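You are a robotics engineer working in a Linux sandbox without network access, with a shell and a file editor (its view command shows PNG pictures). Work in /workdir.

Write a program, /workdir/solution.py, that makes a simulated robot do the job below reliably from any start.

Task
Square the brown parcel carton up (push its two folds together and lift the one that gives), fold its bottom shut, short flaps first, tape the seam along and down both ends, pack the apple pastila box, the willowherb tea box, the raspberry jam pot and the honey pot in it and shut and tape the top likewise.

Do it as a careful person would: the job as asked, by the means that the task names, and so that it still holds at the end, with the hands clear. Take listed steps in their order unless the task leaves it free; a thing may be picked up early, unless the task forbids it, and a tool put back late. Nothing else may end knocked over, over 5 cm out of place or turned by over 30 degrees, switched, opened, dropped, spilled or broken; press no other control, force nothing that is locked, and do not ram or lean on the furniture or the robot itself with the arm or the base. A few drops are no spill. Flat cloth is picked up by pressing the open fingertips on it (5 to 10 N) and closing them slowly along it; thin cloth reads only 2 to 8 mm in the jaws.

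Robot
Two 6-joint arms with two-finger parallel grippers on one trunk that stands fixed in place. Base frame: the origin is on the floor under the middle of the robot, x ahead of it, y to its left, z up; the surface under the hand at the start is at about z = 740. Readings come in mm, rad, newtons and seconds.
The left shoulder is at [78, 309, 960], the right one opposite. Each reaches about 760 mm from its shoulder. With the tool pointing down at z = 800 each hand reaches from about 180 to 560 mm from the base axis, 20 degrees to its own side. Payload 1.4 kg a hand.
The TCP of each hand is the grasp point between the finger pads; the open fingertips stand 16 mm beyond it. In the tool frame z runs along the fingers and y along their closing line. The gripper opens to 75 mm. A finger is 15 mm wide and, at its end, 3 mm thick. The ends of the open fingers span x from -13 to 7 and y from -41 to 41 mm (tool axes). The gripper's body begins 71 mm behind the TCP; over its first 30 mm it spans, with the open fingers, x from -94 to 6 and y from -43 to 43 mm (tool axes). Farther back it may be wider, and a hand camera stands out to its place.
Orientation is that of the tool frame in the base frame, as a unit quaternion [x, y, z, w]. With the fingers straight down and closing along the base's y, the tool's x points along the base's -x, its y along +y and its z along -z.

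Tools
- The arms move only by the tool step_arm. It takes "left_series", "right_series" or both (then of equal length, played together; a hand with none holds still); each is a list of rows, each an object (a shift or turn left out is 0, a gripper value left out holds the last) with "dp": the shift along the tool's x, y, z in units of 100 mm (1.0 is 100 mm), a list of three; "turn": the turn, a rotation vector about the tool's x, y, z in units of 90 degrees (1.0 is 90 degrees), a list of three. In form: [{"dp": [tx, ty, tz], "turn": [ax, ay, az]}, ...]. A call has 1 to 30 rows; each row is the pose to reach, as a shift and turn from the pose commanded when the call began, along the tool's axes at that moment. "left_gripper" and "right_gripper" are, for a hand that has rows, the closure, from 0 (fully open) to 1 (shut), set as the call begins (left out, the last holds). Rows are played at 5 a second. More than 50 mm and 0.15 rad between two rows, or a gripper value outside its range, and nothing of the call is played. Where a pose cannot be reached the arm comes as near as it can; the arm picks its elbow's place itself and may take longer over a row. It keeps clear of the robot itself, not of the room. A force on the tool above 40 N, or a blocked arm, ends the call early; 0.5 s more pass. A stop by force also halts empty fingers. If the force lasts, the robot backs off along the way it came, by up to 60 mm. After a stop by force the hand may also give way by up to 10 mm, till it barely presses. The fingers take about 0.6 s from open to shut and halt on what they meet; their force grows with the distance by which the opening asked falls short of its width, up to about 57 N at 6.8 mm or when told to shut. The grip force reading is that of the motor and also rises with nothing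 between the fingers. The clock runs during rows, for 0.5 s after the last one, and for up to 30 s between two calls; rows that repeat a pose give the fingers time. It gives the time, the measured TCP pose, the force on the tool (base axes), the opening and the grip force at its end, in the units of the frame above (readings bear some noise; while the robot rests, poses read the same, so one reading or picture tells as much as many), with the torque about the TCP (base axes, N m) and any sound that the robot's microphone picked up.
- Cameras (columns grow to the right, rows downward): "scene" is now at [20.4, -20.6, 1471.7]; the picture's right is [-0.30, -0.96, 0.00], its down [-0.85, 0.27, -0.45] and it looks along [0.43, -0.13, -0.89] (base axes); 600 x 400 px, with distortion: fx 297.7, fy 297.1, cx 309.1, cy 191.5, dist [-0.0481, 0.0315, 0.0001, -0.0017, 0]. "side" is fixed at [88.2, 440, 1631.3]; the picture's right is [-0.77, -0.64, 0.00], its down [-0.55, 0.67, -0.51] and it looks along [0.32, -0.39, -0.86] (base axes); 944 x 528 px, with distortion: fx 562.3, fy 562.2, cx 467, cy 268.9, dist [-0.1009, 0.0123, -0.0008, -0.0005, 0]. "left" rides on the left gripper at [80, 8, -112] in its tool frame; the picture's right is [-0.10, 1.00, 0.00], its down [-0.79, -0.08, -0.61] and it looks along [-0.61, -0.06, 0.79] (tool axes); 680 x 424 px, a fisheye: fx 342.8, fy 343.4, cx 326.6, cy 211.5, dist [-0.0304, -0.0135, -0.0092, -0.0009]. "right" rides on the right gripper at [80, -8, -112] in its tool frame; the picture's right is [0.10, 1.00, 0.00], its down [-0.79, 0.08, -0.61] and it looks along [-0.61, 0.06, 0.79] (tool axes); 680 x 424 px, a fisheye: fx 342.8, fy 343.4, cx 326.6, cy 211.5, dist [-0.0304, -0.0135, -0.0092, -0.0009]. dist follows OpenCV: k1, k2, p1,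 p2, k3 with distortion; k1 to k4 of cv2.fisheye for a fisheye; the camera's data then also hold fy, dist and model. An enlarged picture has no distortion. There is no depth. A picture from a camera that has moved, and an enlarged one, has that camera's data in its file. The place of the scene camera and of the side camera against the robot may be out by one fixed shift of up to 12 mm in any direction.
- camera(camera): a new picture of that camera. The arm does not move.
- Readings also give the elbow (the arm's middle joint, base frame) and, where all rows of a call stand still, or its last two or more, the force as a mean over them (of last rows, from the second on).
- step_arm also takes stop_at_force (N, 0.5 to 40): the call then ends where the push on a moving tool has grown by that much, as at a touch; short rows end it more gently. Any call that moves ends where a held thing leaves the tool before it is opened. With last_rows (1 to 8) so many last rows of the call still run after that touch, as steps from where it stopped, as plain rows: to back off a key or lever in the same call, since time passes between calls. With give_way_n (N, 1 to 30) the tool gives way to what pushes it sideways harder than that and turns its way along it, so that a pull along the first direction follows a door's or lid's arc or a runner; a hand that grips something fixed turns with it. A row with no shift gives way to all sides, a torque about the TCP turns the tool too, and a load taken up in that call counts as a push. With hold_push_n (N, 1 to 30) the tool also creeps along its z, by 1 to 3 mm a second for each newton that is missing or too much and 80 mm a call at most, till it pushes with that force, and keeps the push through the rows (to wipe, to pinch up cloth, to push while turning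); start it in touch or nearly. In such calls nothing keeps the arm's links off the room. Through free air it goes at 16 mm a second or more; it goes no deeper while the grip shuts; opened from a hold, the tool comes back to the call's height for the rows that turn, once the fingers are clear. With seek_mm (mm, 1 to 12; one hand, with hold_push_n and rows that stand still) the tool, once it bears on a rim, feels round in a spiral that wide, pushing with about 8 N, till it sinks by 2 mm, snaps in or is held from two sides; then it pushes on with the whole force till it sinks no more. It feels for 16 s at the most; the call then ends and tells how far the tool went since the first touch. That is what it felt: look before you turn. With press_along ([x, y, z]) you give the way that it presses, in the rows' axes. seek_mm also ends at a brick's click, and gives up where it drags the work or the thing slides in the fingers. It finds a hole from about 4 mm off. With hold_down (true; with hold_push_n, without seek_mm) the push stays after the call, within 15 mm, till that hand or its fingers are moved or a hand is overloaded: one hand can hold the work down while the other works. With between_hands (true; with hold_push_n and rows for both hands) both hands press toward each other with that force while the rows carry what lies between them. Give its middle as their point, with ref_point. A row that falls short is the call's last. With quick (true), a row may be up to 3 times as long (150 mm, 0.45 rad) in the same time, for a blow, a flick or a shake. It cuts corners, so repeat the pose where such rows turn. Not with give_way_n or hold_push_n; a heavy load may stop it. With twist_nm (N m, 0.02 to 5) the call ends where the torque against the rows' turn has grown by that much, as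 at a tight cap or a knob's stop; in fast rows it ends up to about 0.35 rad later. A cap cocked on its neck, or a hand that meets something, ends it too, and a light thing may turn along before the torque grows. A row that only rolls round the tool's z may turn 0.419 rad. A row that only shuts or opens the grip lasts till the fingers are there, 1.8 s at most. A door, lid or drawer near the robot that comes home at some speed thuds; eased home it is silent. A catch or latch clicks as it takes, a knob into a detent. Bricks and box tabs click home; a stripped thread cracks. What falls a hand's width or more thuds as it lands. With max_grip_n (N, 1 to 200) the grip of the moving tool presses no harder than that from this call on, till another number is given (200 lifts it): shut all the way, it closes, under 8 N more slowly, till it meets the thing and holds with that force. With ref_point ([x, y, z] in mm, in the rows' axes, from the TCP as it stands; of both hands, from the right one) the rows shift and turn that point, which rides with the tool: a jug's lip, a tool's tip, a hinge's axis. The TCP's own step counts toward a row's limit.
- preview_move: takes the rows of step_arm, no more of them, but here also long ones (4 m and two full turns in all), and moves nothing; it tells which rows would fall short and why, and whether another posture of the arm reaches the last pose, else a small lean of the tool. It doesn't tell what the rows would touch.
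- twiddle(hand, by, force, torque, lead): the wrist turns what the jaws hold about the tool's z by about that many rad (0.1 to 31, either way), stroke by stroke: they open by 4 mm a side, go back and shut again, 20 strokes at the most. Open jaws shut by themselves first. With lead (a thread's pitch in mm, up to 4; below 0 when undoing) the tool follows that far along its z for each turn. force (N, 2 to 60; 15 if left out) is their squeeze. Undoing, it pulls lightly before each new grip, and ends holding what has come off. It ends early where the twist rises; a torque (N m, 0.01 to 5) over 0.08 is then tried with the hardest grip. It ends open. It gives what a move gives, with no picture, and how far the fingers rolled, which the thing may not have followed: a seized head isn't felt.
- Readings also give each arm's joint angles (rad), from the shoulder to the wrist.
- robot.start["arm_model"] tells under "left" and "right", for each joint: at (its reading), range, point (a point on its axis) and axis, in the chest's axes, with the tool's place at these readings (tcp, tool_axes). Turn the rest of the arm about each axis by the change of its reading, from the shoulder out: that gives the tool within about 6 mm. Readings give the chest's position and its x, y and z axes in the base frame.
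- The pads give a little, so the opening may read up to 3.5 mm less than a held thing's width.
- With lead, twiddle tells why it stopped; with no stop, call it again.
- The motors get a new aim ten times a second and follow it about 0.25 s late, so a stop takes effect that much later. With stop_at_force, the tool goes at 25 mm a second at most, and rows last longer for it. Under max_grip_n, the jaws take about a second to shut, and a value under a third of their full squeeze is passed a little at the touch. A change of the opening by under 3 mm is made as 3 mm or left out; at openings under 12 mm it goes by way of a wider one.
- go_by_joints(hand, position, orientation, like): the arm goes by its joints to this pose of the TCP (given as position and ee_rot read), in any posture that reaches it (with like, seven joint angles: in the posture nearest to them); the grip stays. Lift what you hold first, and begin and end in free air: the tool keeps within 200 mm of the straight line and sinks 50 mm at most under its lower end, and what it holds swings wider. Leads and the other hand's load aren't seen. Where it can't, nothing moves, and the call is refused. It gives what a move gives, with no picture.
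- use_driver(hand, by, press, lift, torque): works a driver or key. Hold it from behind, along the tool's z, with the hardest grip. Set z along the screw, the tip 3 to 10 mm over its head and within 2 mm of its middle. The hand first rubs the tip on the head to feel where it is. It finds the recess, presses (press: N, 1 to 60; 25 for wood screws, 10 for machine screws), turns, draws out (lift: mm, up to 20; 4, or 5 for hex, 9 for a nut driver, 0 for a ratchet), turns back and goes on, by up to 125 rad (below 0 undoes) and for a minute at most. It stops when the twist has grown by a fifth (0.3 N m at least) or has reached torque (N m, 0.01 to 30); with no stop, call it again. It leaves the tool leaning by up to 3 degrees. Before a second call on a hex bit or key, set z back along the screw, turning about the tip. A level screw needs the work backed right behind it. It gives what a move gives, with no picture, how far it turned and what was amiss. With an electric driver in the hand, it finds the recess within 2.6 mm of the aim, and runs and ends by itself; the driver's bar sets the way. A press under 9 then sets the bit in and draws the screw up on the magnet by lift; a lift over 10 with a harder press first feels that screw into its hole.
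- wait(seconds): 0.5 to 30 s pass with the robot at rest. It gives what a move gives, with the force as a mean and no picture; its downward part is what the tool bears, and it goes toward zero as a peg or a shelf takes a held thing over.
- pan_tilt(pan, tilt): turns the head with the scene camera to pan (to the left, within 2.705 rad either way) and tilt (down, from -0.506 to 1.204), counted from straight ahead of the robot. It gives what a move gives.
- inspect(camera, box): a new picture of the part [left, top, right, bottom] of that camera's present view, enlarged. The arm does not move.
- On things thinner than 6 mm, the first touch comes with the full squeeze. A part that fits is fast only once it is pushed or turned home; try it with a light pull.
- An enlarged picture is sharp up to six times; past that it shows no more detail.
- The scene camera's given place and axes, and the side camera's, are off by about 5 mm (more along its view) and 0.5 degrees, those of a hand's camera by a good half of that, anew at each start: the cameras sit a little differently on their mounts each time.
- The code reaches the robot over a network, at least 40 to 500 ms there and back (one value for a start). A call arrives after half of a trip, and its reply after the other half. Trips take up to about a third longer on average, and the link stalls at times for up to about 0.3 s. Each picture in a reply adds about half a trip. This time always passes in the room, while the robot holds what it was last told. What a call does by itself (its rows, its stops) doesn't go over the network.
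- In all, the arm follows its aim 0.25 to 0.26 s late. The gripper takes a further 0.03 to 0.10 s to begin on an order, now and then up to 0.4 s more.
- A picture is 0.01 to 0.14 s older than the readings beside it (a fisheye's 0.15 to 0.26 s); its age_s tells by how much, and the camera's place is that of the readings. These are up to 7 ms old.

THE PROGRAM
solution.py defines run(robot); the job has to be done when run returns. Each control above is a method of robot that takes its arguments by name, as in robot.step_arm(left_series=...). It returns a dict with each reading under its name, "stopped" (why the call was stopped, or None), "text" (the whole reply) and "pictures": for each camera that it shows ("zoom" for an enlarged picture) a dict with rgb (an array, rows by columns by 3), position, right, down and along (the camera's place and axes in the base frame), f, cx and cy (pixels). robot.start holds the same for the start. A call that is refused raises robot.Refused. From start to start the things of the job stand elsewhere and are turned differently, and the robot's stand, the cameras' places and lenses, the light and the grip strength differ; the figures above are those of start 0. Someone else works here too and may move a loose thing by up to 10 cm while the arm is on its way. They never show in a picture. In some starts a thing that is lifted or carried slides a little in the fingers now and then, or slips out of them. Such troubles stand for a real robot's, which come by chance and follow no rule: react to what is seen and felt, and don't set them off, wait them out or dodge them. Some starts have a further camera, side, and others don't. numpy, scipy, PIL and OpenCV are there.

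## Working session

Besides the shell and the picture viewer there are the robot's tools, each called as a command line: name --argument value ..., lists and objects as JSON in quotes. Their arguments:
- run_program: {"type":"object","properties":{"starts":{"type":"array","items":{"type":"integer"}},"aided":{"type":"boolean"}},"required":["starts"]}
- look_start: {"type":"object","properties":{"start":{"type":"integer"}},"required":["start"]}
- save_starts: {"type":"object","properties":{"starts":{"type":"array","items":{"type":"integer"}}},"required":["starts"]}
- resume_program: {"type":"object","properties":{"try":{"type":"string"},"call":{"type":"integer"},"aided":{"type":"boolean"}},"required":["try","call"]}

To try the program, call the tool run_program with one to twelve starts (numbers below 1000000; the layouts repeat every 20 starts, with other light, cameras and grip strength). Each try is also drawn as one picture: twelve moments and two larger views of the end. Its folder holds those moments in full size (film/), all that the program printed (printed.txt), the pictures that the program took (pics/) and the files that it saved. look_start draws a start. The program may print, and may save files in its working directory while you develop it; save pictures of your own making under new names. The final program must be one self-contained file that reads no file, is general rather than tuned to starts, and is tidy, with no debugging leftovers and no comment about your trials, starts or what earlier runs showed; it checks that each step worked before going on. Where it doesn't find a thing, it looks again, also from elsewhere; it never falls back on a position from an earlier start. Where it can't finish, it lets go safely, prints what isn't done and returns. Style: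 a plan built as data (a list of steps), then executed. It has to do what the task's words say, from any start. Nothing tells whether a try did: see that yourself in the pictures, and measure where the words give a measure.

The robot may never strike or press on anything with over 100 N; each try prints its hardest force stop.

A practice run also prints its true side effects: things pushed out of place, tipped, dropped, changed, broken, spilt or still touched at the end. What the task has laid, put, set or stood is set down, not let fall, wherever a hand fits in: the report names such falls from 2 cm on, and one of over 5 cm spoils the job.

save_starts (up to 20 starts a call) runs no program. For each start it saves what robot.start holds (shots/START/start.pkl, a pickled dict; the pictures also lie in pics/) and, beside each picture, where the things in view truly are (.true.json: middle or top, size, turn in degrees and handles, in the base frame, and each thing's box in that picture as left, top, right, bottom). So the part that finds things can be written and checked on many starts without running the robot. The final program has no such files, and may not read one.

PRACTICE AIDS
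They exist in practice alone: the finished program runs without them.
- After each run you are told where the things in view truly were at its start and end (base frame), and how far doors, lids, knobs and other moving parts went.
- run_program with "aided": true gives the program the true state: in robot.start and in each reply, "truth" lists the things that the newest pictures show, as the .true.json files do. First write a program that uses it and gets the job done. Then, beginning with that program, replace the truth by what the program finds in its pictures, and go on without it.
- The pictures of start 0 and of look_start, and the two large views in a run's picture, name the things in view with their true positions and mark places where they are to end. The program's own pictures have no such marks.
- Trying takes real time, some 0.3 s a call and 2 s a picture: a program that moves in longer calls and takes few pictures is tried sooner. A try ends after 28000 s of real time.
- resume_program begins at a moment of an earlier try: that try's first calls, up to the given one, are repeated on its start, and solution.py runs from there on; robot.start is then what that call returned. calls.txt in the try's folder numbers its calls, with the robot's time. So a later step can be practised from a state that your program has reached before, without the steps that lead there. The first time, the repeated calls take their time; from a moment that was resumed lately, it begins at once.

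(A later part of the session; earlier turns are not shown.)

```bash
cd /workdir && cat src/c_see.py
```

```text
# ---------------------------------------------------------------- seeing

def colour_cast(rgb):
    """A camera's gains in red, green and blue, from a picture of the room, which is a warm grey on the whole."""
    pixels = cv2.blur(rgb, (5, 5)).reshape(-1, 3)
    pixels = pixels[(pixels.min(1) > 20) & (pixels.max(1) < 235)]
    return np.median(pixels / pixels.mean(1, keepdims=True), 0) / (1.01, 1.02, 0.97)


def ramp(value, low, high):
    return np.clip((value - low) / (high - low), 0, 1)


def colour_map(raw, cast, colour):
    """How much each pixel looks like a thing of that colour, from 0 to 1; no number where it is all burnt out."""
    raw = cv2.GaussianBlur(raw.astype(np.float32), (0, 0), 0.8)
    rgb, burnt = raw / cast.astype(np.float32), ramp(raw, 238, 253)
    pixels = rgb[::5, ::5].reshape(-1, 3)
    tint = (pixels[:, 0] - pixels[:, 2]) / (pixels[:, 0] + pixels[:, 2] + 30)
    grey = np.median(np.vstack([pixels[(tint > -0.11) & (tint < 0.04) & (pixels[:, 1] > 75)], [[130] * 3] * 300]), 0)
    even = rgb * grey.mean() / grey
    r, g, b = np.moveaxis(even + ramp(raw, 246, 254) * (even.max(2, keepdims=True) - even), 2, 0)

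    def above(one, other, low, high):
        return ramp((one - other) / (one + other + 30), low, high)

    glare, washed_out = min(1.75 * grey.mean(), 240), burnt[..., 0].mean() > 0.18
    white, blank = ramp(np.maximum(rgb.min(2), raw.min(2)), 0.8 * glare, glare) * (not washed_out), burnt.min(2) * washed_out
    if colour == "brown":
        likeness = np.max([above(r, b, 0.04, 0.17), burnt[..., 0] * above(r, b, 0.01, 0.05) * washed_out, blank / 2], 0)
    elif colour == "orange":
        likeness = np.maximum(above(r, b, 0.05, 0.22), white * above(r, b, -0.02, 0.01))
    elif colour == "red":
        likeness = above(r, g, 0.1, 0.3) * above(r, b, 0.1, 0.28)
    elif colour == "crimson":
        likeness = above((r + b) / 2, g, 0.03, 0.11)
    elif colour == "yellow":
        likeness = above(np.minimum(r, g), b, 0.15, 0.35)
    elif colour == "green":
        likeness = np.maximum(above(g, np.maximum(r, b), 0, 0.07), white / 2)
    else:
        likeness = np.maximum(above((r + b) / 2, g, 0.01, 0.05) * above(r, b, 0.3, 0.22), white / 2)
    likeness = cv2.morphologyEx(likeness.astype(np.float32), cv2.MORPH_CLOSE, np.ones((5, 5)))
    return np.where(cv2.erode(blank, np.ones((17, 17))) > 0.5, np.nan, likeness)


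class View:
    """A picture and the pose of its camera. A coarse grid of rays tells what is hidden in it."""
    CELL = 5

    def __init__(self, picture, cast, correction=small_motion(np.zeros(6))):
        self.rgb, self.cast = picture["rgb"], cast
        self.focus = vec(picture["f"], picture.get("fy", picture["f"]))
        self.centre = vec(picture["cx"], picture["cy"])
        self.fisheye = [*picture["dist"][::-1], 1] if picture.get("model") == "fisheye" else None
        axes = Rotation.from_matrix(np.c_[picture["right"], picture["down"], picture["along"]])
        self.pose = correction @ Goal(vec(*picture["position"]), axes.as_matrix())
        self.cells = np.s_[self.CELL // 2::self.CELL, self.CELL // 2::self.CELL]
        self.grid = np.dstack(np.indices(self.rgb.shape[:2])[::-1])[self.cells]
        self.hidden = np.zeros(self.grid.shape[:2], bool)

    def project(self, points, pose=None):
        pose = pose or self.pose
        local = (np.atleast_2d(points) - pose.p) @ pose.R
        scale = 1 / local[:, 2]
        if self.fisheye:
            radius = np.hypot(local[:, 0], local[:, 1]) + 1e-9
            angle = np.arctan2(radius, local[:, 2])
            scale = angle * np.polyval(self.fisheye, np.minimum(angle, 1.3) ** 2) / radius
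        return local[:, :2] * scale[:, None] * self.focus + self.centre

    def rays(self, pixels):
        plane = (np.reshape(pixels, (-1, 2)) - self.centre) / self.focus
        radius = np.hypot(*plane.T) + 1e-9
        angle = np.arctan(radius)
        if self.fisheye:
            angles = np.linspace(0, 1.4, 60)
            angle = np.interp(radius, angles * np.polyval(self.fisheye, angles ** 2), angles)
        return np.c_[plane * (np.sin(angle) / radius)[:, None], np.cos(angle)] @ self.pose.R.T

    def depth(self, shape):
        return first_hit(self.pose.p, self.rays(self.grid), shape).reshape(self.hidden.shape)

    def hide(self, shape, before=np.inf):
        self.hidden |= self.depth(shape) < before

    def colour(self, colour):
        """The colour's map, with no number where the picture is hidden."""
        hidden = cv2.resize(self.hidden.astype(np.uint8), self.rgb.shape[1::-1], interpolation=cv2.INTER_NEAREST)
        return np.where(hidden, np.nan, colour_map(self.rgb, self.cast, colour))


def sample(image, pixels):
    return ndimage.map_coordinates(image, [pixels[..., 1], pixels[..., 0]], order=1, cval=np.nan)


class Outline:
    """Points on a shape's outline, each matched to the edge of its colour within so many pixels."""

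    def __init__(self, view, pose, colour, shape, reach):
        box, axis = np.nonzero(np.linalg.norm(shape[:, 1:], axis=2) > CARD + 1)
        counts = (np.linalg.norm(shape[box, 1 + axis], axis=1) / 7).astype(int) + 1
        along = np.concatenate([(np.arange(n) + 0.5) / n - 0.5 for n in counts])
        box, axis = (np.tile(np.repeat(index, counts), 4) for index in (box, axis))
        spot = np.vstack([np.c_[along, np.tile(corner, (len(along), 1))]
                          for corner in ((-0.5, -0.5), (-0.5, 0.5), (0.5, -0.5), (0.5, 0.5))])
        self.box, self.spot = box, np.take_along_axis(spot, (np.arange(3) - axis[:, None]) % 3, 1)
        points, edges = self.points(shape), shape[box, 1 + axis]
        aside = np.cross(points - pose.p, edges)
        aside *= 0.3 / np.linalg.norm(aside, axis=1, keepdims=True)
        free = [np.isinf(first_hit(pose.p, points + sign * aside - pose.p, shape)) for sign in (1, -1)]
        pixels = view.project(points, pose)
        normals = (view.project(points + edges / 1000, pose) - pixels)[:, ::-1] * (-1, 1)
        normals *= np.where(free[0], 1, -1)[:, None] / np.linalg.norm(normals, axis=1, keepdims=True)
        rim = free[0] != free[1]
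        seen = np.flatnonzero(rim & np.isfinite(sample(colour, pixels + 5 * normals)
                                                + sample(colour, pixels - 5 * normals)))
        steps = np.arange(-reach - 3, reach + 3.1, 1 / 3)
        profiles = sample(colour, pixels[seen, None] + normals[seen, None] * steps[:, None])
        drops = np.nan_to_num(-ndimage.gaussian_filter1d(profiles, 3.6, order=1, truncate=2.5))[:, 9:-9]
        drops *= 1 - 0.4 * (steps[9:-9] / reach) ** 2
        sharp = drops.max(1) > 0.022
        kept = seen[sharp]
        self.box, self.spot, self.normals = box[kept], self.spot[kept], normals[kept]
        self.targets = pixels[kept] + self.normals * steps[9:-9][drops.argmax(1)[sharp], None]
        self.view, self.count, self.seen = view, rim.sum(), len(seen)

    def points(self, shape):
        return shape[self.box, 0] + np.einsum("ni,nij->nj", self.spot, shape[self.box, 1:])

    def misses(self, shape, pose):
        return ((self.view.project(self.points(shape), pose) - self.targets) * self.normals).sum(1)


def fit(views, colour, scene, spread, reaches=(24, 16, 10, 6, 4, 4)):
    """Vary scene(values), a shape and the views' poses, till its outlines lie on the colour's edges.
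    Gives the values and, for each view, the shares of the outline that are in sight and that fit."""
    maps, values = [view.colour(colour) for view in views], np.zeros(len(spread))
    for reach in reaches:
        shape, poses = scene(values * spread)
        outlines = [Outline(*sight, shape, reach) for sight in zip(views, poses, maps)]

        def misses(at):
            shape, poses = scene(at * spread)
            return [outline.misses(shape, pose) for outline, pose in zip(outlines, poses)]

        miss, step = np.concatenate(misses(values)), 0 * values
        slopes = np.array([np.concatenate(misses(values + e / 100)) - miss for e in np.eye(len(values))]) * 100
        for scale in reach * vec(1 / 2, 1 / 3, 1 / 4, 1 / 5, 1 / 5):
            weighted = slopes / (scale ** 2 + (miss + step @ slopes) ** 2) / 2
            step = -np.linalg.solve(weighted @ slopes.T + np.eye(len(values)), weighted @ miss + values)
        values = values + step
    in_sight = [outline.seen / max(outline.count, 1) for outline in outlines]
    fitting = [(np.abs(miss) < 2.5).sum() / max(outline.seen, 1) for outline, miss in zip(outlines, misses(values))]
    return values * spread, np.array(in_sight), np.array(fitting)


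def search(view, thing):
    """The thing moved to where it covers most of its colour and has least of it round about."""
    colour = np.nan_to_num(cv2.blur(view.colour(thing.colour), (view.CELL,) * 2)[view.cells], nan=0.2)
    for turns in (thing.turns, [t for t in thing.turns if abs(t) < 25]):
        trials = []
        for yaw in turns:
            trial = replace(thing, place=thing.place.moved(0, 0, yaw))
            inside = np.isfinite(view.depth(trial.shape))
            pattern = 2.5 * inside - 1.5 * ndimage.binary_dilation(inside, iterations=3)
            scores = signal.correlate(colour - 0.2, pattern, method="fft")
            cell = np.unravel_index(scores.argmax(), scores.shape) - vec(*inside.shape) + 1
            middle = trial.shape[:, 0].mean(0)
            ray = view.rays(view.project(middle) + cell[::-1] * view.CELL)[0]
            shift = view.pose.p + ray * (middle[2] - view.pose.p[2]) / min(ray[2], -0.1) - middle
            trials.append((scores.max(), replace(trial, place=trial.place.moved(*shift[:2]))))
        thing = max(trials, key=lambda trial: trial[0])[1]
    return thing


def match(view, thing, doubt):
    """The share of its outline that fits where the thing fits best, and the thing there. The
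    camera may be farther off or nearer by the doubt."""
    def scene(by):
        return guess.varied(by[1:]).shape, [view.pose.shifted(view.pose.R[:, 2] * by[0])]

    best = (0.0, None)
    for searching, least_in_sight in ((False, 0.15), (True, 0.25)):
        guess = search(view, thing) if searching else thing
        by, (in_sight,), (fitting,) = fit([view], thing.colour, scene, np.r_[doubt, guess.spread])
        found = guess.varied(by[1:])
        filling = view.colour(thing.colour)[view.cells][np.isfinite(view.depth(found.shape))]
        if in_sight > least_in_sight and (filling > 0.7).sum() > 0.03 * len(filling) and fitting > best[0] + 0.06:
            best = (fitting, found)
        if best[0] > 0.8:
            break
    return best


def shows_tape(view, carton, spots):
    """Whether the carton is more orange at each (y, z) of its middle plane than beside it."""
    red, _, blue = np.moveaxis(cv2.blur(view.rgb.astype(np.float32), (5, 5)), 2, 0)
    near, middle, far = (sample(np.log((red + 5) / (blue + 5)), view.project([carton.at(x, *spot) for spot in spots]))
                         for x in (-42, 0, 42))
    print('tape', I(100 * near), I(100 * middle), I(100 * far))  # DEV
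    return all(middle > np.fmin(near, far) + 0.13)


class Eyes:
    """Finds things by their outlines. The head is turned once and then stays as it is."""
    SCENE_SPREAD = vec(10, 10, 10, 0.5, 0.5, 0.5)
    MOUNT_SPREAD = vec(2.5, 2.5, 2.5, 0.25, 0.25, 0.25)
    SKEW_SPREAD = vec(0.4, 0.5, 0.5, 2.2, 1.5, 1.8, 2.5, 2.5, 3, 0.3, 1, 0.1)

    def __init__(self, robot, arms):
        self.robot, self.arms = robot, arms
        self.mount = {camera: small_motion(np.zeros(6)) for camera in HANDS + ("scene",)}
        self.cast = {camera: colour_cast(robot.start["pictures"][camera]["rgb"]) for camera in self.mount}
        self.in_hand = dict.fromkeys(HANDS)           # shapes in the tool's frame
        self.overview, self.doubt = None, 15.0
        self.clarity = 0.6                            # the share of an outline that shows in this light

    def face_the_table(self):
        self.robot.pan_tilt(pan=-0.42, tilt=0.92)
        self.overview = View(self.robot.camera(camera="scene")["pictures"]["scene"], self.cast["scene"])

    def close_up(self, point, radius):
        """An enlarged picture from the head of what lies within the radius of a point."""
        half = radius * self.overview.focus / ((point - self.overview.pose.p) @ self.overview.pose.R[:, 2])
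        half = np.minimum(half, len(self.overview.rgb) / 2 - 1)
        middle = np.clip(self.overview.project(point)[0], half, self.overview.rgb.shape[1::-1] - half)
        reply = self.robot.inspect(camera="scene", box=[int(v) for v in (*(middle - half), *(middle + half))])
        return self.without_arms(View(reply["pictures"]["zoom"], self.cast["scene"], self.mount["scene"]))

    def from_hand(self, hand):
        correction = self.arms.pose(hand) @ self.mount[hand] @ self.arms.read_pose(hand).inverse
        return self.without_arms(View(self.robot.camera(camera=hand)["pictures"][hand], self.cast[hand], correction))

    def without_arms(self, view):
        for hand in HANDS:
            pose = self.arms.pose(hand)
            view.hide(arm_shape(hand, pose, self.arms.opening(hand)))
            if self.in_hand[hand] is not None:
                view.hide(placed(self.in_hand[hand], pose.p, pose.R))
        return view

    def find(self, thing, margin=60, view=None, others=(), or_else=()):
        """The thing as it is seen within the margin of where it is thought to be, or None.
        Other states that it may be in are taken if they fit better."""
        shape = thing.shape
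        middle = shape[:, 0].mean(0)
        size = (np.linalg.norm(shape[:, 0] - middle, axis=1) + np.linalg.norm(shape[:, 1], axis=1) / 3).max()
        view = view or self.close_up(middle, size + margin)
        for other in others:
            view.hide(other.shape, np.linalg.norm(middle - view.pose.p))
        matches = [match(view, state, self.doubt) for state in (thing, *or_else)]
        fitting, found = matches[np.argmax([fitting - 0.015 * (k > 0) for k, (fitting, _) in enumerate(matches)])]
        return found if fitting > thing.least_fit * (1 + self.clarity) / 2 else None

    def find_held(self, hand, shape, colour, seats, spread):
        """The pose of a held shape in the tool's frame, or None. It is near one of the seats, as
        near as the spread says for x, y, z and a swing about the jaws' line."""
        self.in_hand[hand] = None
        view, tool, trials = self.from_hand(hand), self.arms.pose(hand), []

        def slid(by):
            return small_motion(np.r_[by[:3], 0, by[3], 0]) @ seat

        def scene(by):
            return placed(shape, slid(by).p, slid(by).R), [tool.inverse @ view.pose]

        for seat in seats:
            by, (in_sight,), (fitting,) = fit([view], colour, scene, spread, (40, 30, 20, 12, 8, 6))
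            trials.append((fitting * (in_sight > 0.08) - 0.03 * len(trials), slid(by)))
        fitting, found = max(trials, key=lambda trial: trial[0])
        return found if fitting > 0.45 else None

    def calibrate(self, carton, overhead, shots):
        """Learn the errors of arms and cameras from pictures of the flat carton: one from the
        head, and some as (hand, its pose as read, view)."""
        spreads = [vec(30, 30, 5), self.SCENE_SPREAD] + [self.MOUNT_SPREAD] * 2 + [self.SKEW_SPREAD] * 2

        def errors(values):
            place, scene, *rest = np.split(values, np.cumsum([len(spread) for spread in spreads])[:-1])
            mount = {hand: small_motion(part) for hand, part in zip(HANDS, rest[:2])}
            return (replace(carton, place=carton.place.moved(*place)),
                    dict(mount, scene=small_motion(scene, overhead.pose.p)),
                    {hand: Skew(hand, part) for hand, part in zip(HANDS, rest[2:])})

        def scene(values):
            flat, mount, skew = errors(values)
            return flat.shape, [mount["scene"] @ overhead.pose] + [
                skew[hand].true(read) @ mount[hand] @ read.inverse @ view.pose for hand, read, view in shots]

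        values, _, fitting = fit([overhead] + [view for _, _, view in shots], carton.colour, scene,
                                 np.concatenate(spreads), (45, 35, 24, 16, 10, 6, 4, 3, 3))
        check(min(fitting[0], *fitting[1:].reshape(len(HANDS), -1).mean(1)) > 0.45,
              "the pictures of the flat carton do not agree")
        (flat, self.mount, self.arms.skew), self.doubt, self.clarity = errors(values), 0.0, fitting[0]
        return flat
```

```bash
cd /workdir && sed -n 1,470p src/d_job.py
```

```text
# ---------------------------------------------------------------- the job

PARKED = {"left": Goal(vec(280, 480, 980), heading(35, 80)),
          "right": Goal(vec(190, -570, 990), heading(-65, 80))}
LOOKING = {"left": Goal(vec(400, 40, 1060), heading(-35, 55)),
           "right": Goal(vec(380, -380, 1060), heading(-10, 55))}
# Joint angles from which a hand's camera sees the flat carton.
SURVEY = {
    "left": [(-44, 50, 51, 38, 105, 97), (-71, 35, 77, 63, 46, 101), (-73, 25, 99, 46, 46, 91),
             (-49, 12, 114, -5, 96, 103), (-40, 49, 50, 52, 132, -38), (-42, 43, 68, 66, 102, -70),
             (-29, 30, 99, 44, 143, -89), (-30, 43, 83, 8, 146, -87)],
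    "right": [(-10, 17, 99, 74, 66, -28), (-14, -1, 107, 55, 77, -105), (47, 44, 92, 75, 145, -95),
              (65, 1, 127, 38, 141, -72), (27, 17, 100, 74, 112, 69), (-33, 49, 67, 69, 38, 82),
              (-41, 31, 121, 59, 29, 94), (-58, 3, 142, 14, 25, 91)]}
# Where the arms reach best for each part of the work.
FLAT_PLACE = Place(415, -210, 0)
LYING_PLACE = Place(410, -225, 0)
FOLDING_PLACE = Place(432, -180, 1)
PACKING_PLACE = Place(315, -118, 22)
GUN_PLACE = Place(422, -608, 38)
CLEAR_PLACE, TURNING_PLACE = Place(405, -495), Place(435, -585, -110)     # for a gun that has fallen
NECK_GRASP = Goal(HANDLE_NECK, heading(180, 90))      # the right hand in the gun's frame
SILL_Y = -785.0                                       # the edge of the window sill
WRIST_LEAST_X = 234.0                                 # of an arm that reaches low across the trunk


class Job:
    """What is known of the robot and the things while the plan runs."""

    def __init__(self, robot):
        self.arms = Arms(robot)
        self.eyes = Eyes(robot, self.arms)
        self.carton, self.gun = Carton(Place(440, -160)), Gun(Place(470, -560))
        self.gun_home = self.gun_grasp = self.good_in_hand = None
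        self.goods, self.packed = {}, set()           # those seen outside the carton; those in it
        self.attempt, self.troubled, self.tape_laid = 0, False, False

    def see(self, thing, hands_free=True, or_else=(), hand_over_it=None):
        """Look for a thing where it was; failing that, farther round, with the arms away, and from the hands."""
        find = partial(self.eyes.find, thing, or_else=or_else,
                       others=[other for other in (self.carton, *self.goods.values()) if other.name != thing.name])
        found = hand_over_it and find(view=self.eyes.from_hand(hand_over_it))
        found = found or (not or_else and thing.place != GOODS_AREA and find(40)) or find(170)
        if found is None and hands_free:
            self.park(*HANDS)
            found = find(260)
            for hand in HANDS if thing.place.y > -300 else HANDS[::-1]:
                if found is None:
                    self.arms.swing(**{hand: LOOKING[hand]}, hold=6)
                    found = find(view=self.eyes.from_hand(hand))
                    self.park(hand)
        check(found, f"the {thing.name} is not seen as it should be")
        return found

    def see_carton(self, hands_free=True, **expected):
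        self.carton = replace(self.carton, **expected)
        self.carton = self.see(self.carton, hands_free)
        return self.carton.place

    def see_gun(self, or_else=()):
        self.gun = self.see(self.gun, or_else=or_else)
        self.gun_home = self.gun_home or self.gun.place
        return self.gun.place

    def see_good(self, good, hand_over_it=None):
        self.goods[good.name] = self.see(self.goods.get(good.name, good), hand_over_it=hand_over_it)
        return self.goods[good.name].place

    def park(self, *hands):
        away = {hand: PARKED[hand] for hand in hands if self.arms.goal[hand].rows_to(PARKED[hand], 20) > 1}
        if away:
            self.arms.swing(**away)

    def approach(self, place, see, hover, **options):
        """Bring the hands to their hover goals at a thing, till it is seen to have stayed put."""
        for _ in range(4):
            goals = hover(place)
            self.arms.swing(**goals, **options)
            place, before = see(), place
            if place.near(before, 12, 6):
                if any(self.arms.goal[hand].rows_to(goal, 20) > 1 for hand, goal in goals.items()):
                    self.arms.swing(**goals)
                return place
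        raise Trouble("a thing does not stay where it is")

    def holds(self, hand, width):
        return 0.8 * width - 2 < self.arms.opening(hand) < 1.3 * width + 2

    def pinch_flap(self, hand):
        self.arms.move(jaws={hand: 0}, hold=2, max_grip_n=200)
        check(self.holds(hand, CARD), f"the {hand} hand missed a flap")


def leaning(lean):
    """The turn that makes an upright thing lean toward x and y by these angles."""
    return turn(Y, lean[0]) @ turn(X, -lean[1])


def leaned_in(hand, point, R, spot=0 * Z, most=38):
    """A spot of the tool on a point, the hand leaning toward its shoulder as the reach demands."""
    toward = unit((SHOULDER[hand] - point)[:2])
    goals = [tip_at(point, leaning(toward * lean) @ R, spot) for lean in range(0, most + 1, 2)]
    return max(goals, key=lambda goal: min(room(hand, goal), 0.15))


def prodding(hand, place, point, lean, spot=FINGERTIP):
    """A fingertip on a point, from the hand's own side: the jaws lie along the place's y and the
    hand leans outward. It is pitched as steeply as the arm's reach allows."""
    tilt = place.R @ turn(X, -lean if hand == "left" else lean)
    goals = [tip_at(point, tilt @ heading(0, pitch), spot) for pitch in range(86, 40, -3)]
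    return max(goals, key=lambda goal: min(room(hand, goal), 0.3))


def from_end(place, side, lean, tipped=0.0, flip=1):
    """Tool axes for a hand at the carton's left (1) or right (-1) end with the jaws across the
    carton, leaning outward, the fingers tipped away from the robot. With flip -1 the sloping
    edge of the fingers is on the outside."""
    (c, s), (ct, st) = cos_sin(lean), cos_sin(tipped)
    down, outward = vec(st, 0, -ct), side * Y
    x, z = flip * (outward * c + down * s), down * c - outward * s
    return place.R @ np.c_[x, np.cross(z, x), z]


def look_around(job):
    """Find the things, and learn from the flat carton how hands and cameras truly stand."""
    arms, eyes = job.arms, job.eyes
    job.park(*HANDS)
    eyes.face_the_table()
    place, shots = job.see_carton(), []
    for hand in HANDS:
        for angles in SURVEY[hand]:
            arms.swing(**{hand: pose_of(hand, np.radians(angles))}, hold=6)
            shots.append((hand, arms.read_pose(hand), eyes.from_hand(hand)))
        job.park(hand)
    check(job.see_carton().near(place, 2, 1), "the carton was moved while it was measured")
    job.carton = eyes.calibrate(job.carton, eyes.close_up(place.at(0, -WIDTH / 2), 215), shots)


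# ---------------------------------------------------------------- squaring and turning the carton

def slide_flat_carton(job):
    """Draw the flat carton with two fingertips to where both hands have room at its folds."""
    arms = job.arms

    def fingers(place, height, force=0.0):
        point = place.at(0, -70, 2 * CARD + height)
        return leaned_in("right", point, heading(place.yaw, 90), FINGERTIP).pushing(-Z * force)

    for force in (6, 8, 10):
        place = job.approach(job.carton.place, job.see_carton, lambda at: {"right": fingers(at, 85)},
                             jaws={"right": 75})
        arms.move(right=[fingers(place, 15), fingers(place, 0, force)], step=15)
        arms.move(right=fingers(FLAT_PLACE, 0, force), step=12, within=50)
        arms.move(right=fingers(FLAT_PLACE, 70), step=20)
        if job.see_carton(place=FLAT_PLACE).near(FLAT_PLACE, 35, 9):
            return
    raise Trouble("the flat carton does not slide")


def open_carton(job):
    """Push the two folds together and lift the right one, which gives, till the walls stand."""
    arms, gape = job.arms, (15, 19, 11)[job.attempt % 3]
    upper_finger = vec(4, gape / 2 + 2.5, 16)         # level with the fold when the other is on the table
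    first = job.carton.corner if job.carton.corner > 6 else 0

    def tips(place, corner=0.0, gap=0.0, heights=(0.0, 0.0), force=0.0):
        c, s = cos_sin(corner)
        left = place.at(-10, LENGTH / 2 + gap, heights[0])
        right = place.at(-10, -LENGTH / 2 - WIDTH * c - gap, WIDTH * s + heights[1])
        push, down = unit(left - right) * force, Z * min(force, 2)
        planted = down + Z * force / 3 if corner < 70 else 0
        return {"left": prodding("left", place, left, 23 + corner / 10).pushing(-push * vec(1, 1, 0) - planted),
                "right": prodding("right", place, right, 24, upper_finger).pushing(
                    push if corner else push - down)}

    def too_far_apart():
        return (np.linalg.norm(arms.pose("left").tip - arms.pose("right").tip)
                - np.linalg.norm(arms.goal["left"].tip - arms.goal["right"].tip))

    place = job.approach(job.carton.place, job.see_carton, lambda at: tips(at, first, 14, (115, 90)),
                         jaws={"left": 0, "right": gape})
    arms.reach(**tips(place, first, 14, (20, 28)))
    arms.move(**tips(place, first, 14, (-8, 0)), step=10)
    low = (arms.pose("left").tip[2] - TABLE,
           0 if first else arms.pose("right").at(upper_finger)[2] - TABLE)
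    for force in (4,) if first else (6, 12, 18):
        arms.move(**tips(place, first, -3, low, force), step=5)
        check(too_far_apart() > -25, "a fingertip slipped off a fold")
    extra = 0.0
    for corner, force, at in ((20, 14, place), (38, 11, place), (52, 8, place), (64, 5, place),
                              (76, 4, LYING_PLACE), (90, 4, LYING_PLACE)):
        if corner > first:
            arms.move(**tips(at, corner, -3, (low[0] if at is place else 16, 0), force + extra), step=10, within=55)
            extra = np.clip(extra + 0.12 * (too_far_apart() + 5), -2, 8)
    job.see_carton(False, place=LYING_PLACE, corner=98)


def set_corners(job):
    """Press the walls over beyond the square and hold them there, so that they spring back to it."""
    arms, place = job.arms, job.carton.place

    def fold(corner, height=0.0):
        c, s = cos_sin(corner)
        return prodding("right", place, place.at(-10, -LENGTH / 2 - WIDTH * c, WIDTH * s + height), 24,
                        vec(4, 10, 16))

    def top(corner, height=0.0):
        c, s = cos_sin(corner)
        return tip_at(place.at(0, 10 - WIDTH * c, 2 * CARD + WIDTH * s + height), from_end(place, 1, 55))

    beside = prodding("left", place, place.at(-10, 122, 60), 32)
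    arms.move(right=fold(92).pushing(-Z * 5), left=arms.goal["left"].slack, step=15)
    arms.move(left=[beside, tip_at(place.at(0, 170, 180), top(90).R), top(110, 35)])
    arms.move(right=[fold(a).pushing(-Z * 3) for a in (102, 112)], step=12, jaws={"left": 50})
    arms.move(left=top(112).pushing(-Z * 3), step=15)
    arms.move(left=[top(a).pushing(-Z * 6) for a in (124, 135)], right=[fold(112, 20), fold(95, 50)], step=12)
    arms.wait(8)
    arms.move(left=[top(120), top(105), top(90, 5), top(90, 50)], step=12)
    job.park(*HANDS)
    job.see_carton(corner=90)
    check(job.carton.square, "the walls do not stay square")


def stand_carton(job, end_up, to):
    """Take it by the upper one of its near flaps and turn that end up."""
    arms = job.arms

    def on_flap(place, tilt, height=0.0, radius=48):
        c, s = cos_sin(tilt)
        along, across = LONG_HINGE + radius, WIDTH / 2 + CARD / 2
        point = place.at(across * s - along * c, 12,
                         (MIDDLE_HEIGHT[end_up] + along) * s + (MIDDLE_HEIGHT[""] + across) * c + height)
        return tip_at(point, from_end(place, 1, 66, min(90 - tilt, 72)))

    job.park("right")
    place = job.approach(job.carton.place, job.see_carton, lambda at: {"left": on_flap(at, 0, 100, 88)},
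                         jaws={"left": 50})
    arms.reach(left=on_flap(place, 0, 2, 85), step=20)
    arms.move(left=on_flap(place, 0, 2), step=12)
    arms.move(left=on_flap(place, 18, 15), jaws={"left": 22}, step=12)
    job.pinch_flap("left")
    arms.move(left=[on_flap(place, 40, 17), on_flap(FOLDING_PLACE, 70, 24), on_flap(to, 90, 28)], step=15)
    standing = on_flap(to, 90, 3)
    arms.move(left=standing, step=8)
    arms.move(jaws={"left": 30}, hold=2)
    arms.move(left=[standing.shifted(to.R @ vec(0, 25, 50)), standing.shifted(vec(-30, 130, 80))], step=20)
    job.see_carton(place=to, end_up=end_up)


def by_end_walls(place, height, gap=0.0, force=0.0, x=0.0):
    """The shut fingertips of both hands on the end walls."""
    return {hand: tip_at(place.at(x, side * (105 + gap), height),
                         place.R @ turn(X, -37 * side) @ heading(0, 62)).pushing(place.R @ Y * -side * force)
            for hand, side in zip(HANDS, (1, -1))}


def take_by_end_walls(job, height, force, x=0.0):
    over = MIDDLE_HEIGHT[job.carton.end_up] + 130
    place = job.approach(job.carton.place, job.see_carton, lambda at: by_end_walls(at, over, 40),
                         jaws={"left": 0, "right": 0})
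    job.arms.reach(**by_end_walls(place, height, 16, x=x))
    job.arms.move(**by_end_walls(place, height, 0, 1, x), step=8)
    job.arms.move(**by_end_walls(place, height, 0, force, x), step=8)


def leave_end_walls(job, place, height):
    job.arms.swing(**by_end_walls(place, height, 25), step=12)
    job.arms.move(**by_end_walls(place, 230, 50))


def shift_carton(job, to, force, suits=lambda place: True):
    """Slide the standing carton between the hands, unless it stands near enough. Its way bends
    to the near right, round the corner of the goods' board."""
    height = 88
    for distance, angle in ((14, 5), (20, 7), (25, 9)):
        if job.carton.place.near(to, distance, angle) and suits(job.carton.place):
            return
        take_by_end_walls(job, height, force)
        begin = job.carton.place
        bend = Place(min(begin.x, to.x), min(begin.y, to.y), (begin.yaw + to.yaw) / 2)
        if not bend.near(to, 40, 90):
            job.arms.move(**by_end_walls(bend, height + 3, 0, force), step=10, within=45)
        job.arms.reach(**by_end_walls(to, height + 3, 0, force), step=10)
        leave_end_walls(job, to, height)
        job.see_carton(place=to)
    check(job.carton.place.near(to, 30, 10), "the carton does not slide to its place")


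def tip_carton(job):
    """Lift it between two fingertips near its front, so that it swings onto its side."""
    arms, off_middle = job.arms, 46
    take_by_end_walls(job, 112, 6, -off_middle)
    arms.move(**by_end_walls(job.carton.place, 180, 0, 6, 10), step=8, hold=5)
    for height in (150, MIDDLE_HEIGHT[""] + off_middle - 4):
        arms.move(**by_end_walls(LYING_PLACE, height, 0, 6, -9), step=8)
    leave_end_walls(job, LYING_PLACE, height)
    job.see_carton(place=LYING_PLACE, end_up="", corner=90, flaps=FOLDS[0], taped=True)


# ---------------------------------------------------------------- folding the flaps

def across_short_flaps(carton, y, z, tipped=18, lean=37, force=0.0):
    """The right hand's fingertips over the left short flap and its heel over the right one."""
    goal = tip_at(carton.at(-5, y, z), from_end(carton.place, -1, lean, tipped, -1))
    return goal.pushing(-Z * force).pushing(-Z * force, carton.at(-5, y - 110, z))


def fold_left_flap(job):
    """Bend it in the jaws, which does not push the walls askew, then press it on down."""
    arms, first = job.arms, job.carton.flaps[0]

    def on_flap(place, angle, lean, radius=48, gape=0.0, force=0.0, pitch=72):
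        c, s = cos_sin(angle)
        point = replace(job.carton, place=place).at(-10, 101.75 - radius * s, radius * c - 2 * CARD)
        return tip_at(point, place.R @ turn(X, lean) @ heading(0, pitch), vec(0, gape / 2, 16)).pushing(
            place.R @ vec(0, -min(c / 2, 0.25), -1) * force)

    job.park("left")
    flap = partial(on_flap, job.approach(job.carton.place, job.see_carton,
                                         lambda at: {"right": on_flap(at, first, 0, 98, pitch=58)},
                                         jaws={"right": 50}))
    arms.reach(right=flap(first, first), step=15)
    job.pinch_flap("right")
    arms.move(right=[flap(first, first, force=3), flap(28, 28, force=6)], step=10)
    check(job.holds("right", CARD), "the left flap is blocked")
    arms.move(right=[flap(a, a, force=6) for a in (45, 61)], step=10, within=20)
    arms.move(right=flap(76, 58, 52, 14, 6), jaws={"right": 14}, step=10)
    arms.move(right=[flap(92, 45, 52, 40, 5.5), flap(108, 35, 50, 40, 4.5)], jaws={"right": 40}, step=10, hold=8)
    arms.move(right=[flap(60, 35, 55, 40), flap(35, 25, 95, 40), flap(25, 10, 125, pitch=58)], step=20)
    job.see_carton(flaps=FOLDS[1])


def fold_right_flap(job):
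    """Push it in against the left hand, which braces the other end."""
    arms, carton = job.arms, job.carton
    left = carton.place.R @ Y

    def brace(gap, z=-22, force=0.0):
        square_on = from_end(carton.place.moved(0, 0, carton.corner - 90), 1, 56)
        return tip_at(carton.at(0, 105 + gap, z), square_on).pushing(-left * force)

    def on_flap(angle, radius, gap=0.0, force=0.0):
        c, s = cos_sin(angle)
        goal = across_short_flaps(carton, radius * s - 101.75 - (gap + 5) * c, radius * c + gap * s,
                                  max(38 - angle / 2.6, 6), min(58 - angle / 3, 37))
        return goal.shifted(carton.place.R @ X * (3 + 5 * s)).pushing((left * c - Z * s) * force)

    arms.swing(brace(45, 45), on_flap(0, 110, 35), jaws={"left": 60, "right": 0})
    arms.reach(brace(18), on_flap(0, 55, 18), step=20)
    for angle, force in ((10, 4), (35, 5.5), (65, 5), (103, 4.5)):
        if angle > carton.flaps[1] - 10:
            arms.move(brace(0, force=max(force * cos_sin(angle)[0], 0)), on_flap(angle, 55, 0, force), step=10)
    arms.wait(2)
    check(arms.miss("right") < 20, "the right flap does not go down")
    arms.move([brace(20), brace(60, 45)], [on_flap(60, 60, 15), across_short_flaps(carton, -30, 65)], step=15)
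    job.see_carton(False, flaps=FOLDS[2])


def hold_short_flaps(job):
    """Keep both down with the right hand, so that a long flap can pass over them."""
    arms, across = job.arms, partial(across_short_flaps, job.carton)
    if arms.goal["right"].rows_to(across(-30, 65), 50) > 2:
        arms.swing(right=across(-60, 110), jaws={"right": 0})
    arms.reach(right=across(62, 58))
    arms.move(right=[across(62, 20), across(57, -3, force=2.5)], step=10, within=22)
    check(job.carton.place.near(job.see_carton(False, flaps=(88, 92, 0, 0)), 26, 9), "the hand pushes the carton away")


def on_long_flap(carton, side, angle, y=70, radius=51, force=0.0):
    """The left hand's jaws about the left corner of the far (1) or near (-1) long flap."""
    c, s = cos_sin(angle)
    hinge = vec(side * 71.75, y, -CARD)
    goal = tip_at(carton.at(*(hinge + radius * vec(-side * s, 0, c))),
                  from_end(carton.place, 1, 82, side * angle))
    return goal.pushing(-Z * force, carton.at(*hinge))


def take_long_flap(job, flap, angle):
    job.arms.swing(left=flap(angle, 165, 62), jaws={"left": 52})
    job.arms.reach(left=flap(angle, 125, 54))
    job.arms.move(left=flap(angle), step=15)
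    job.pinch_flap("left")


def leave_long_flap(job, flap, angle):
    job.arms.move(left=flap(angle), step=15)
    job.arms.move(jaws={"left": 22}, hold=2)
    job.arms.move(left=flap(angle, 145, 60), step=20)


def spread_long_flaps(job):
    """Bend them a little outward, as they block the short ones when they lean in."""
    for side in (1, -1):
        flap = partial(on_long_flap, job.carton, side)
        take_long_flap(job, flap, 0)
        job.arms.move(left=[flap(0, force=8), flap(-20, force=8)], step=10, hold=10)
        leave_long_flap(job, flap, -4)
        job.see_carton()


def fold_long_flap(job, side):
    """Take a long flap by its corner and crease it over the short ones."""
    arms, carton, index = job.arms, job.carton, 2 if side > 0 else 3
    flap = partial(on_long_flap, carton, side)
    take_long_flap(job, flap, carton.flaps[index])
    arms.move(left=[flap(a, force=1 + a / 8) for a in np.linspace(carton.flaps[index], 35, 4)[1:]], step=10, within=20)
    if side > 0:
        arms.move(right=[across_short_flaps(carton, *spot) for spot in ((45, 60), (20, 100), (-60, 100))], step=20)
    arms.move(left=[flap(a, force=1 + a / 8) for a in (50, 66, 80)], step=10)
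    if arms.miss("left") > 10:
        arms.move(left=flap(73, force=10), step=10)
    arms.wait(25)
    arms.move(left=flap(62, force=4), step=15)
    leave_long_flap(job, flap, 45)
    job.park("right")
    job.see_carton(flaps=FOLDS[index + 1])
    check(job.carton.flaps[index] > 25, "a long flap does not stay bent")


# ---------------------------------------------------------------- taping

def room_at_window(goal):
    """The room of the right arm, or that of its hand to the window sill (100 mm) if that is less."""
    outmost = min(goal.at(vec(*spot))[1] for spot in ((-100, 62, -70), (-100, -62, -70), (100, 0, -119)))
    return min(room("right", goal), (outmost - SILL_Y) / 100)


def along_gun(gun):
    """Tool axes for fingers that point down with the jaws across the gun."""
    flip = 180 * (gun.place.R @ X @ unit(gun.place.at() - SHOULDER["right"]) < -0.2)
    return heading(gun.place.yaw + flip, 90)


def about_handle(gun, height=0.0):
    point = gun.frame.at(HANDLE_MIDDLE - 14 * X * bool(gun.roll)) + Z * height
    return leaned_in("right", point, along_gun(gun), most=20)


def shift_gun(job, to):
    """Carry the gun by the middle of its handle to a place, turned as near to it as the wrist
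    allows. If it lies upside down, stand it on its back there."""
    arms = job.arms

    def carried(gun, height):
        return (gun.frame @ grasp).pushing(Z * GUN_WEIGHT, gun.frame.at(GUN_MASS_CENTRE)).shifted(Z * height)

    job.approach(job.gun.place, job.see_gun, lambda at: {"right": about_handle(job.gun, 85)}, jaws={"right": 62})
    arms.swing(right=about_handle(job.gun, 60))
    arms.reach(right=about_handle(job.gun, 25), step=20)
    arms.move(right=about_handle(job.gun), step=15, within=15)
    arms.move(jaws={"right": 0}, hold=3, max_grip_n=200)
    check(job.holds("right", HANDLE_WIDTH), "the hand missed the tape gun's handle")
    grasp = job.gun.frame.inverse @ about_handle(job.gun)
    ends = [Gun(to.moved(0, 0, yaw), job.gun.roll) for yaw in sorted(range(-180, 180, 10), key=abs)]
    end = max(ends, key=lambda gun: min(room_at_window(carried(gun, 30)), 0.1))
    arms.move(right=carried(job.gun, 30), step=20)
    arms.swing(right=carried(end, 30), step=20)
    if end.roll and end.place.near(to, 1, 25):
        end = Gun(end.place.moved(100, -10), -100)
        arms.move(right=carried(end, 30), step=20)
    down = carried(end, -2).slack
    arms.move(right=[carried(end, 3), down], step=10)
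    arms.move(jaws={"right": 62}, hold=2)
    job.gun = end
    arms.move(right=down.shifted(-90 * down.R @ Z), within=60)
    job.park("right")
```

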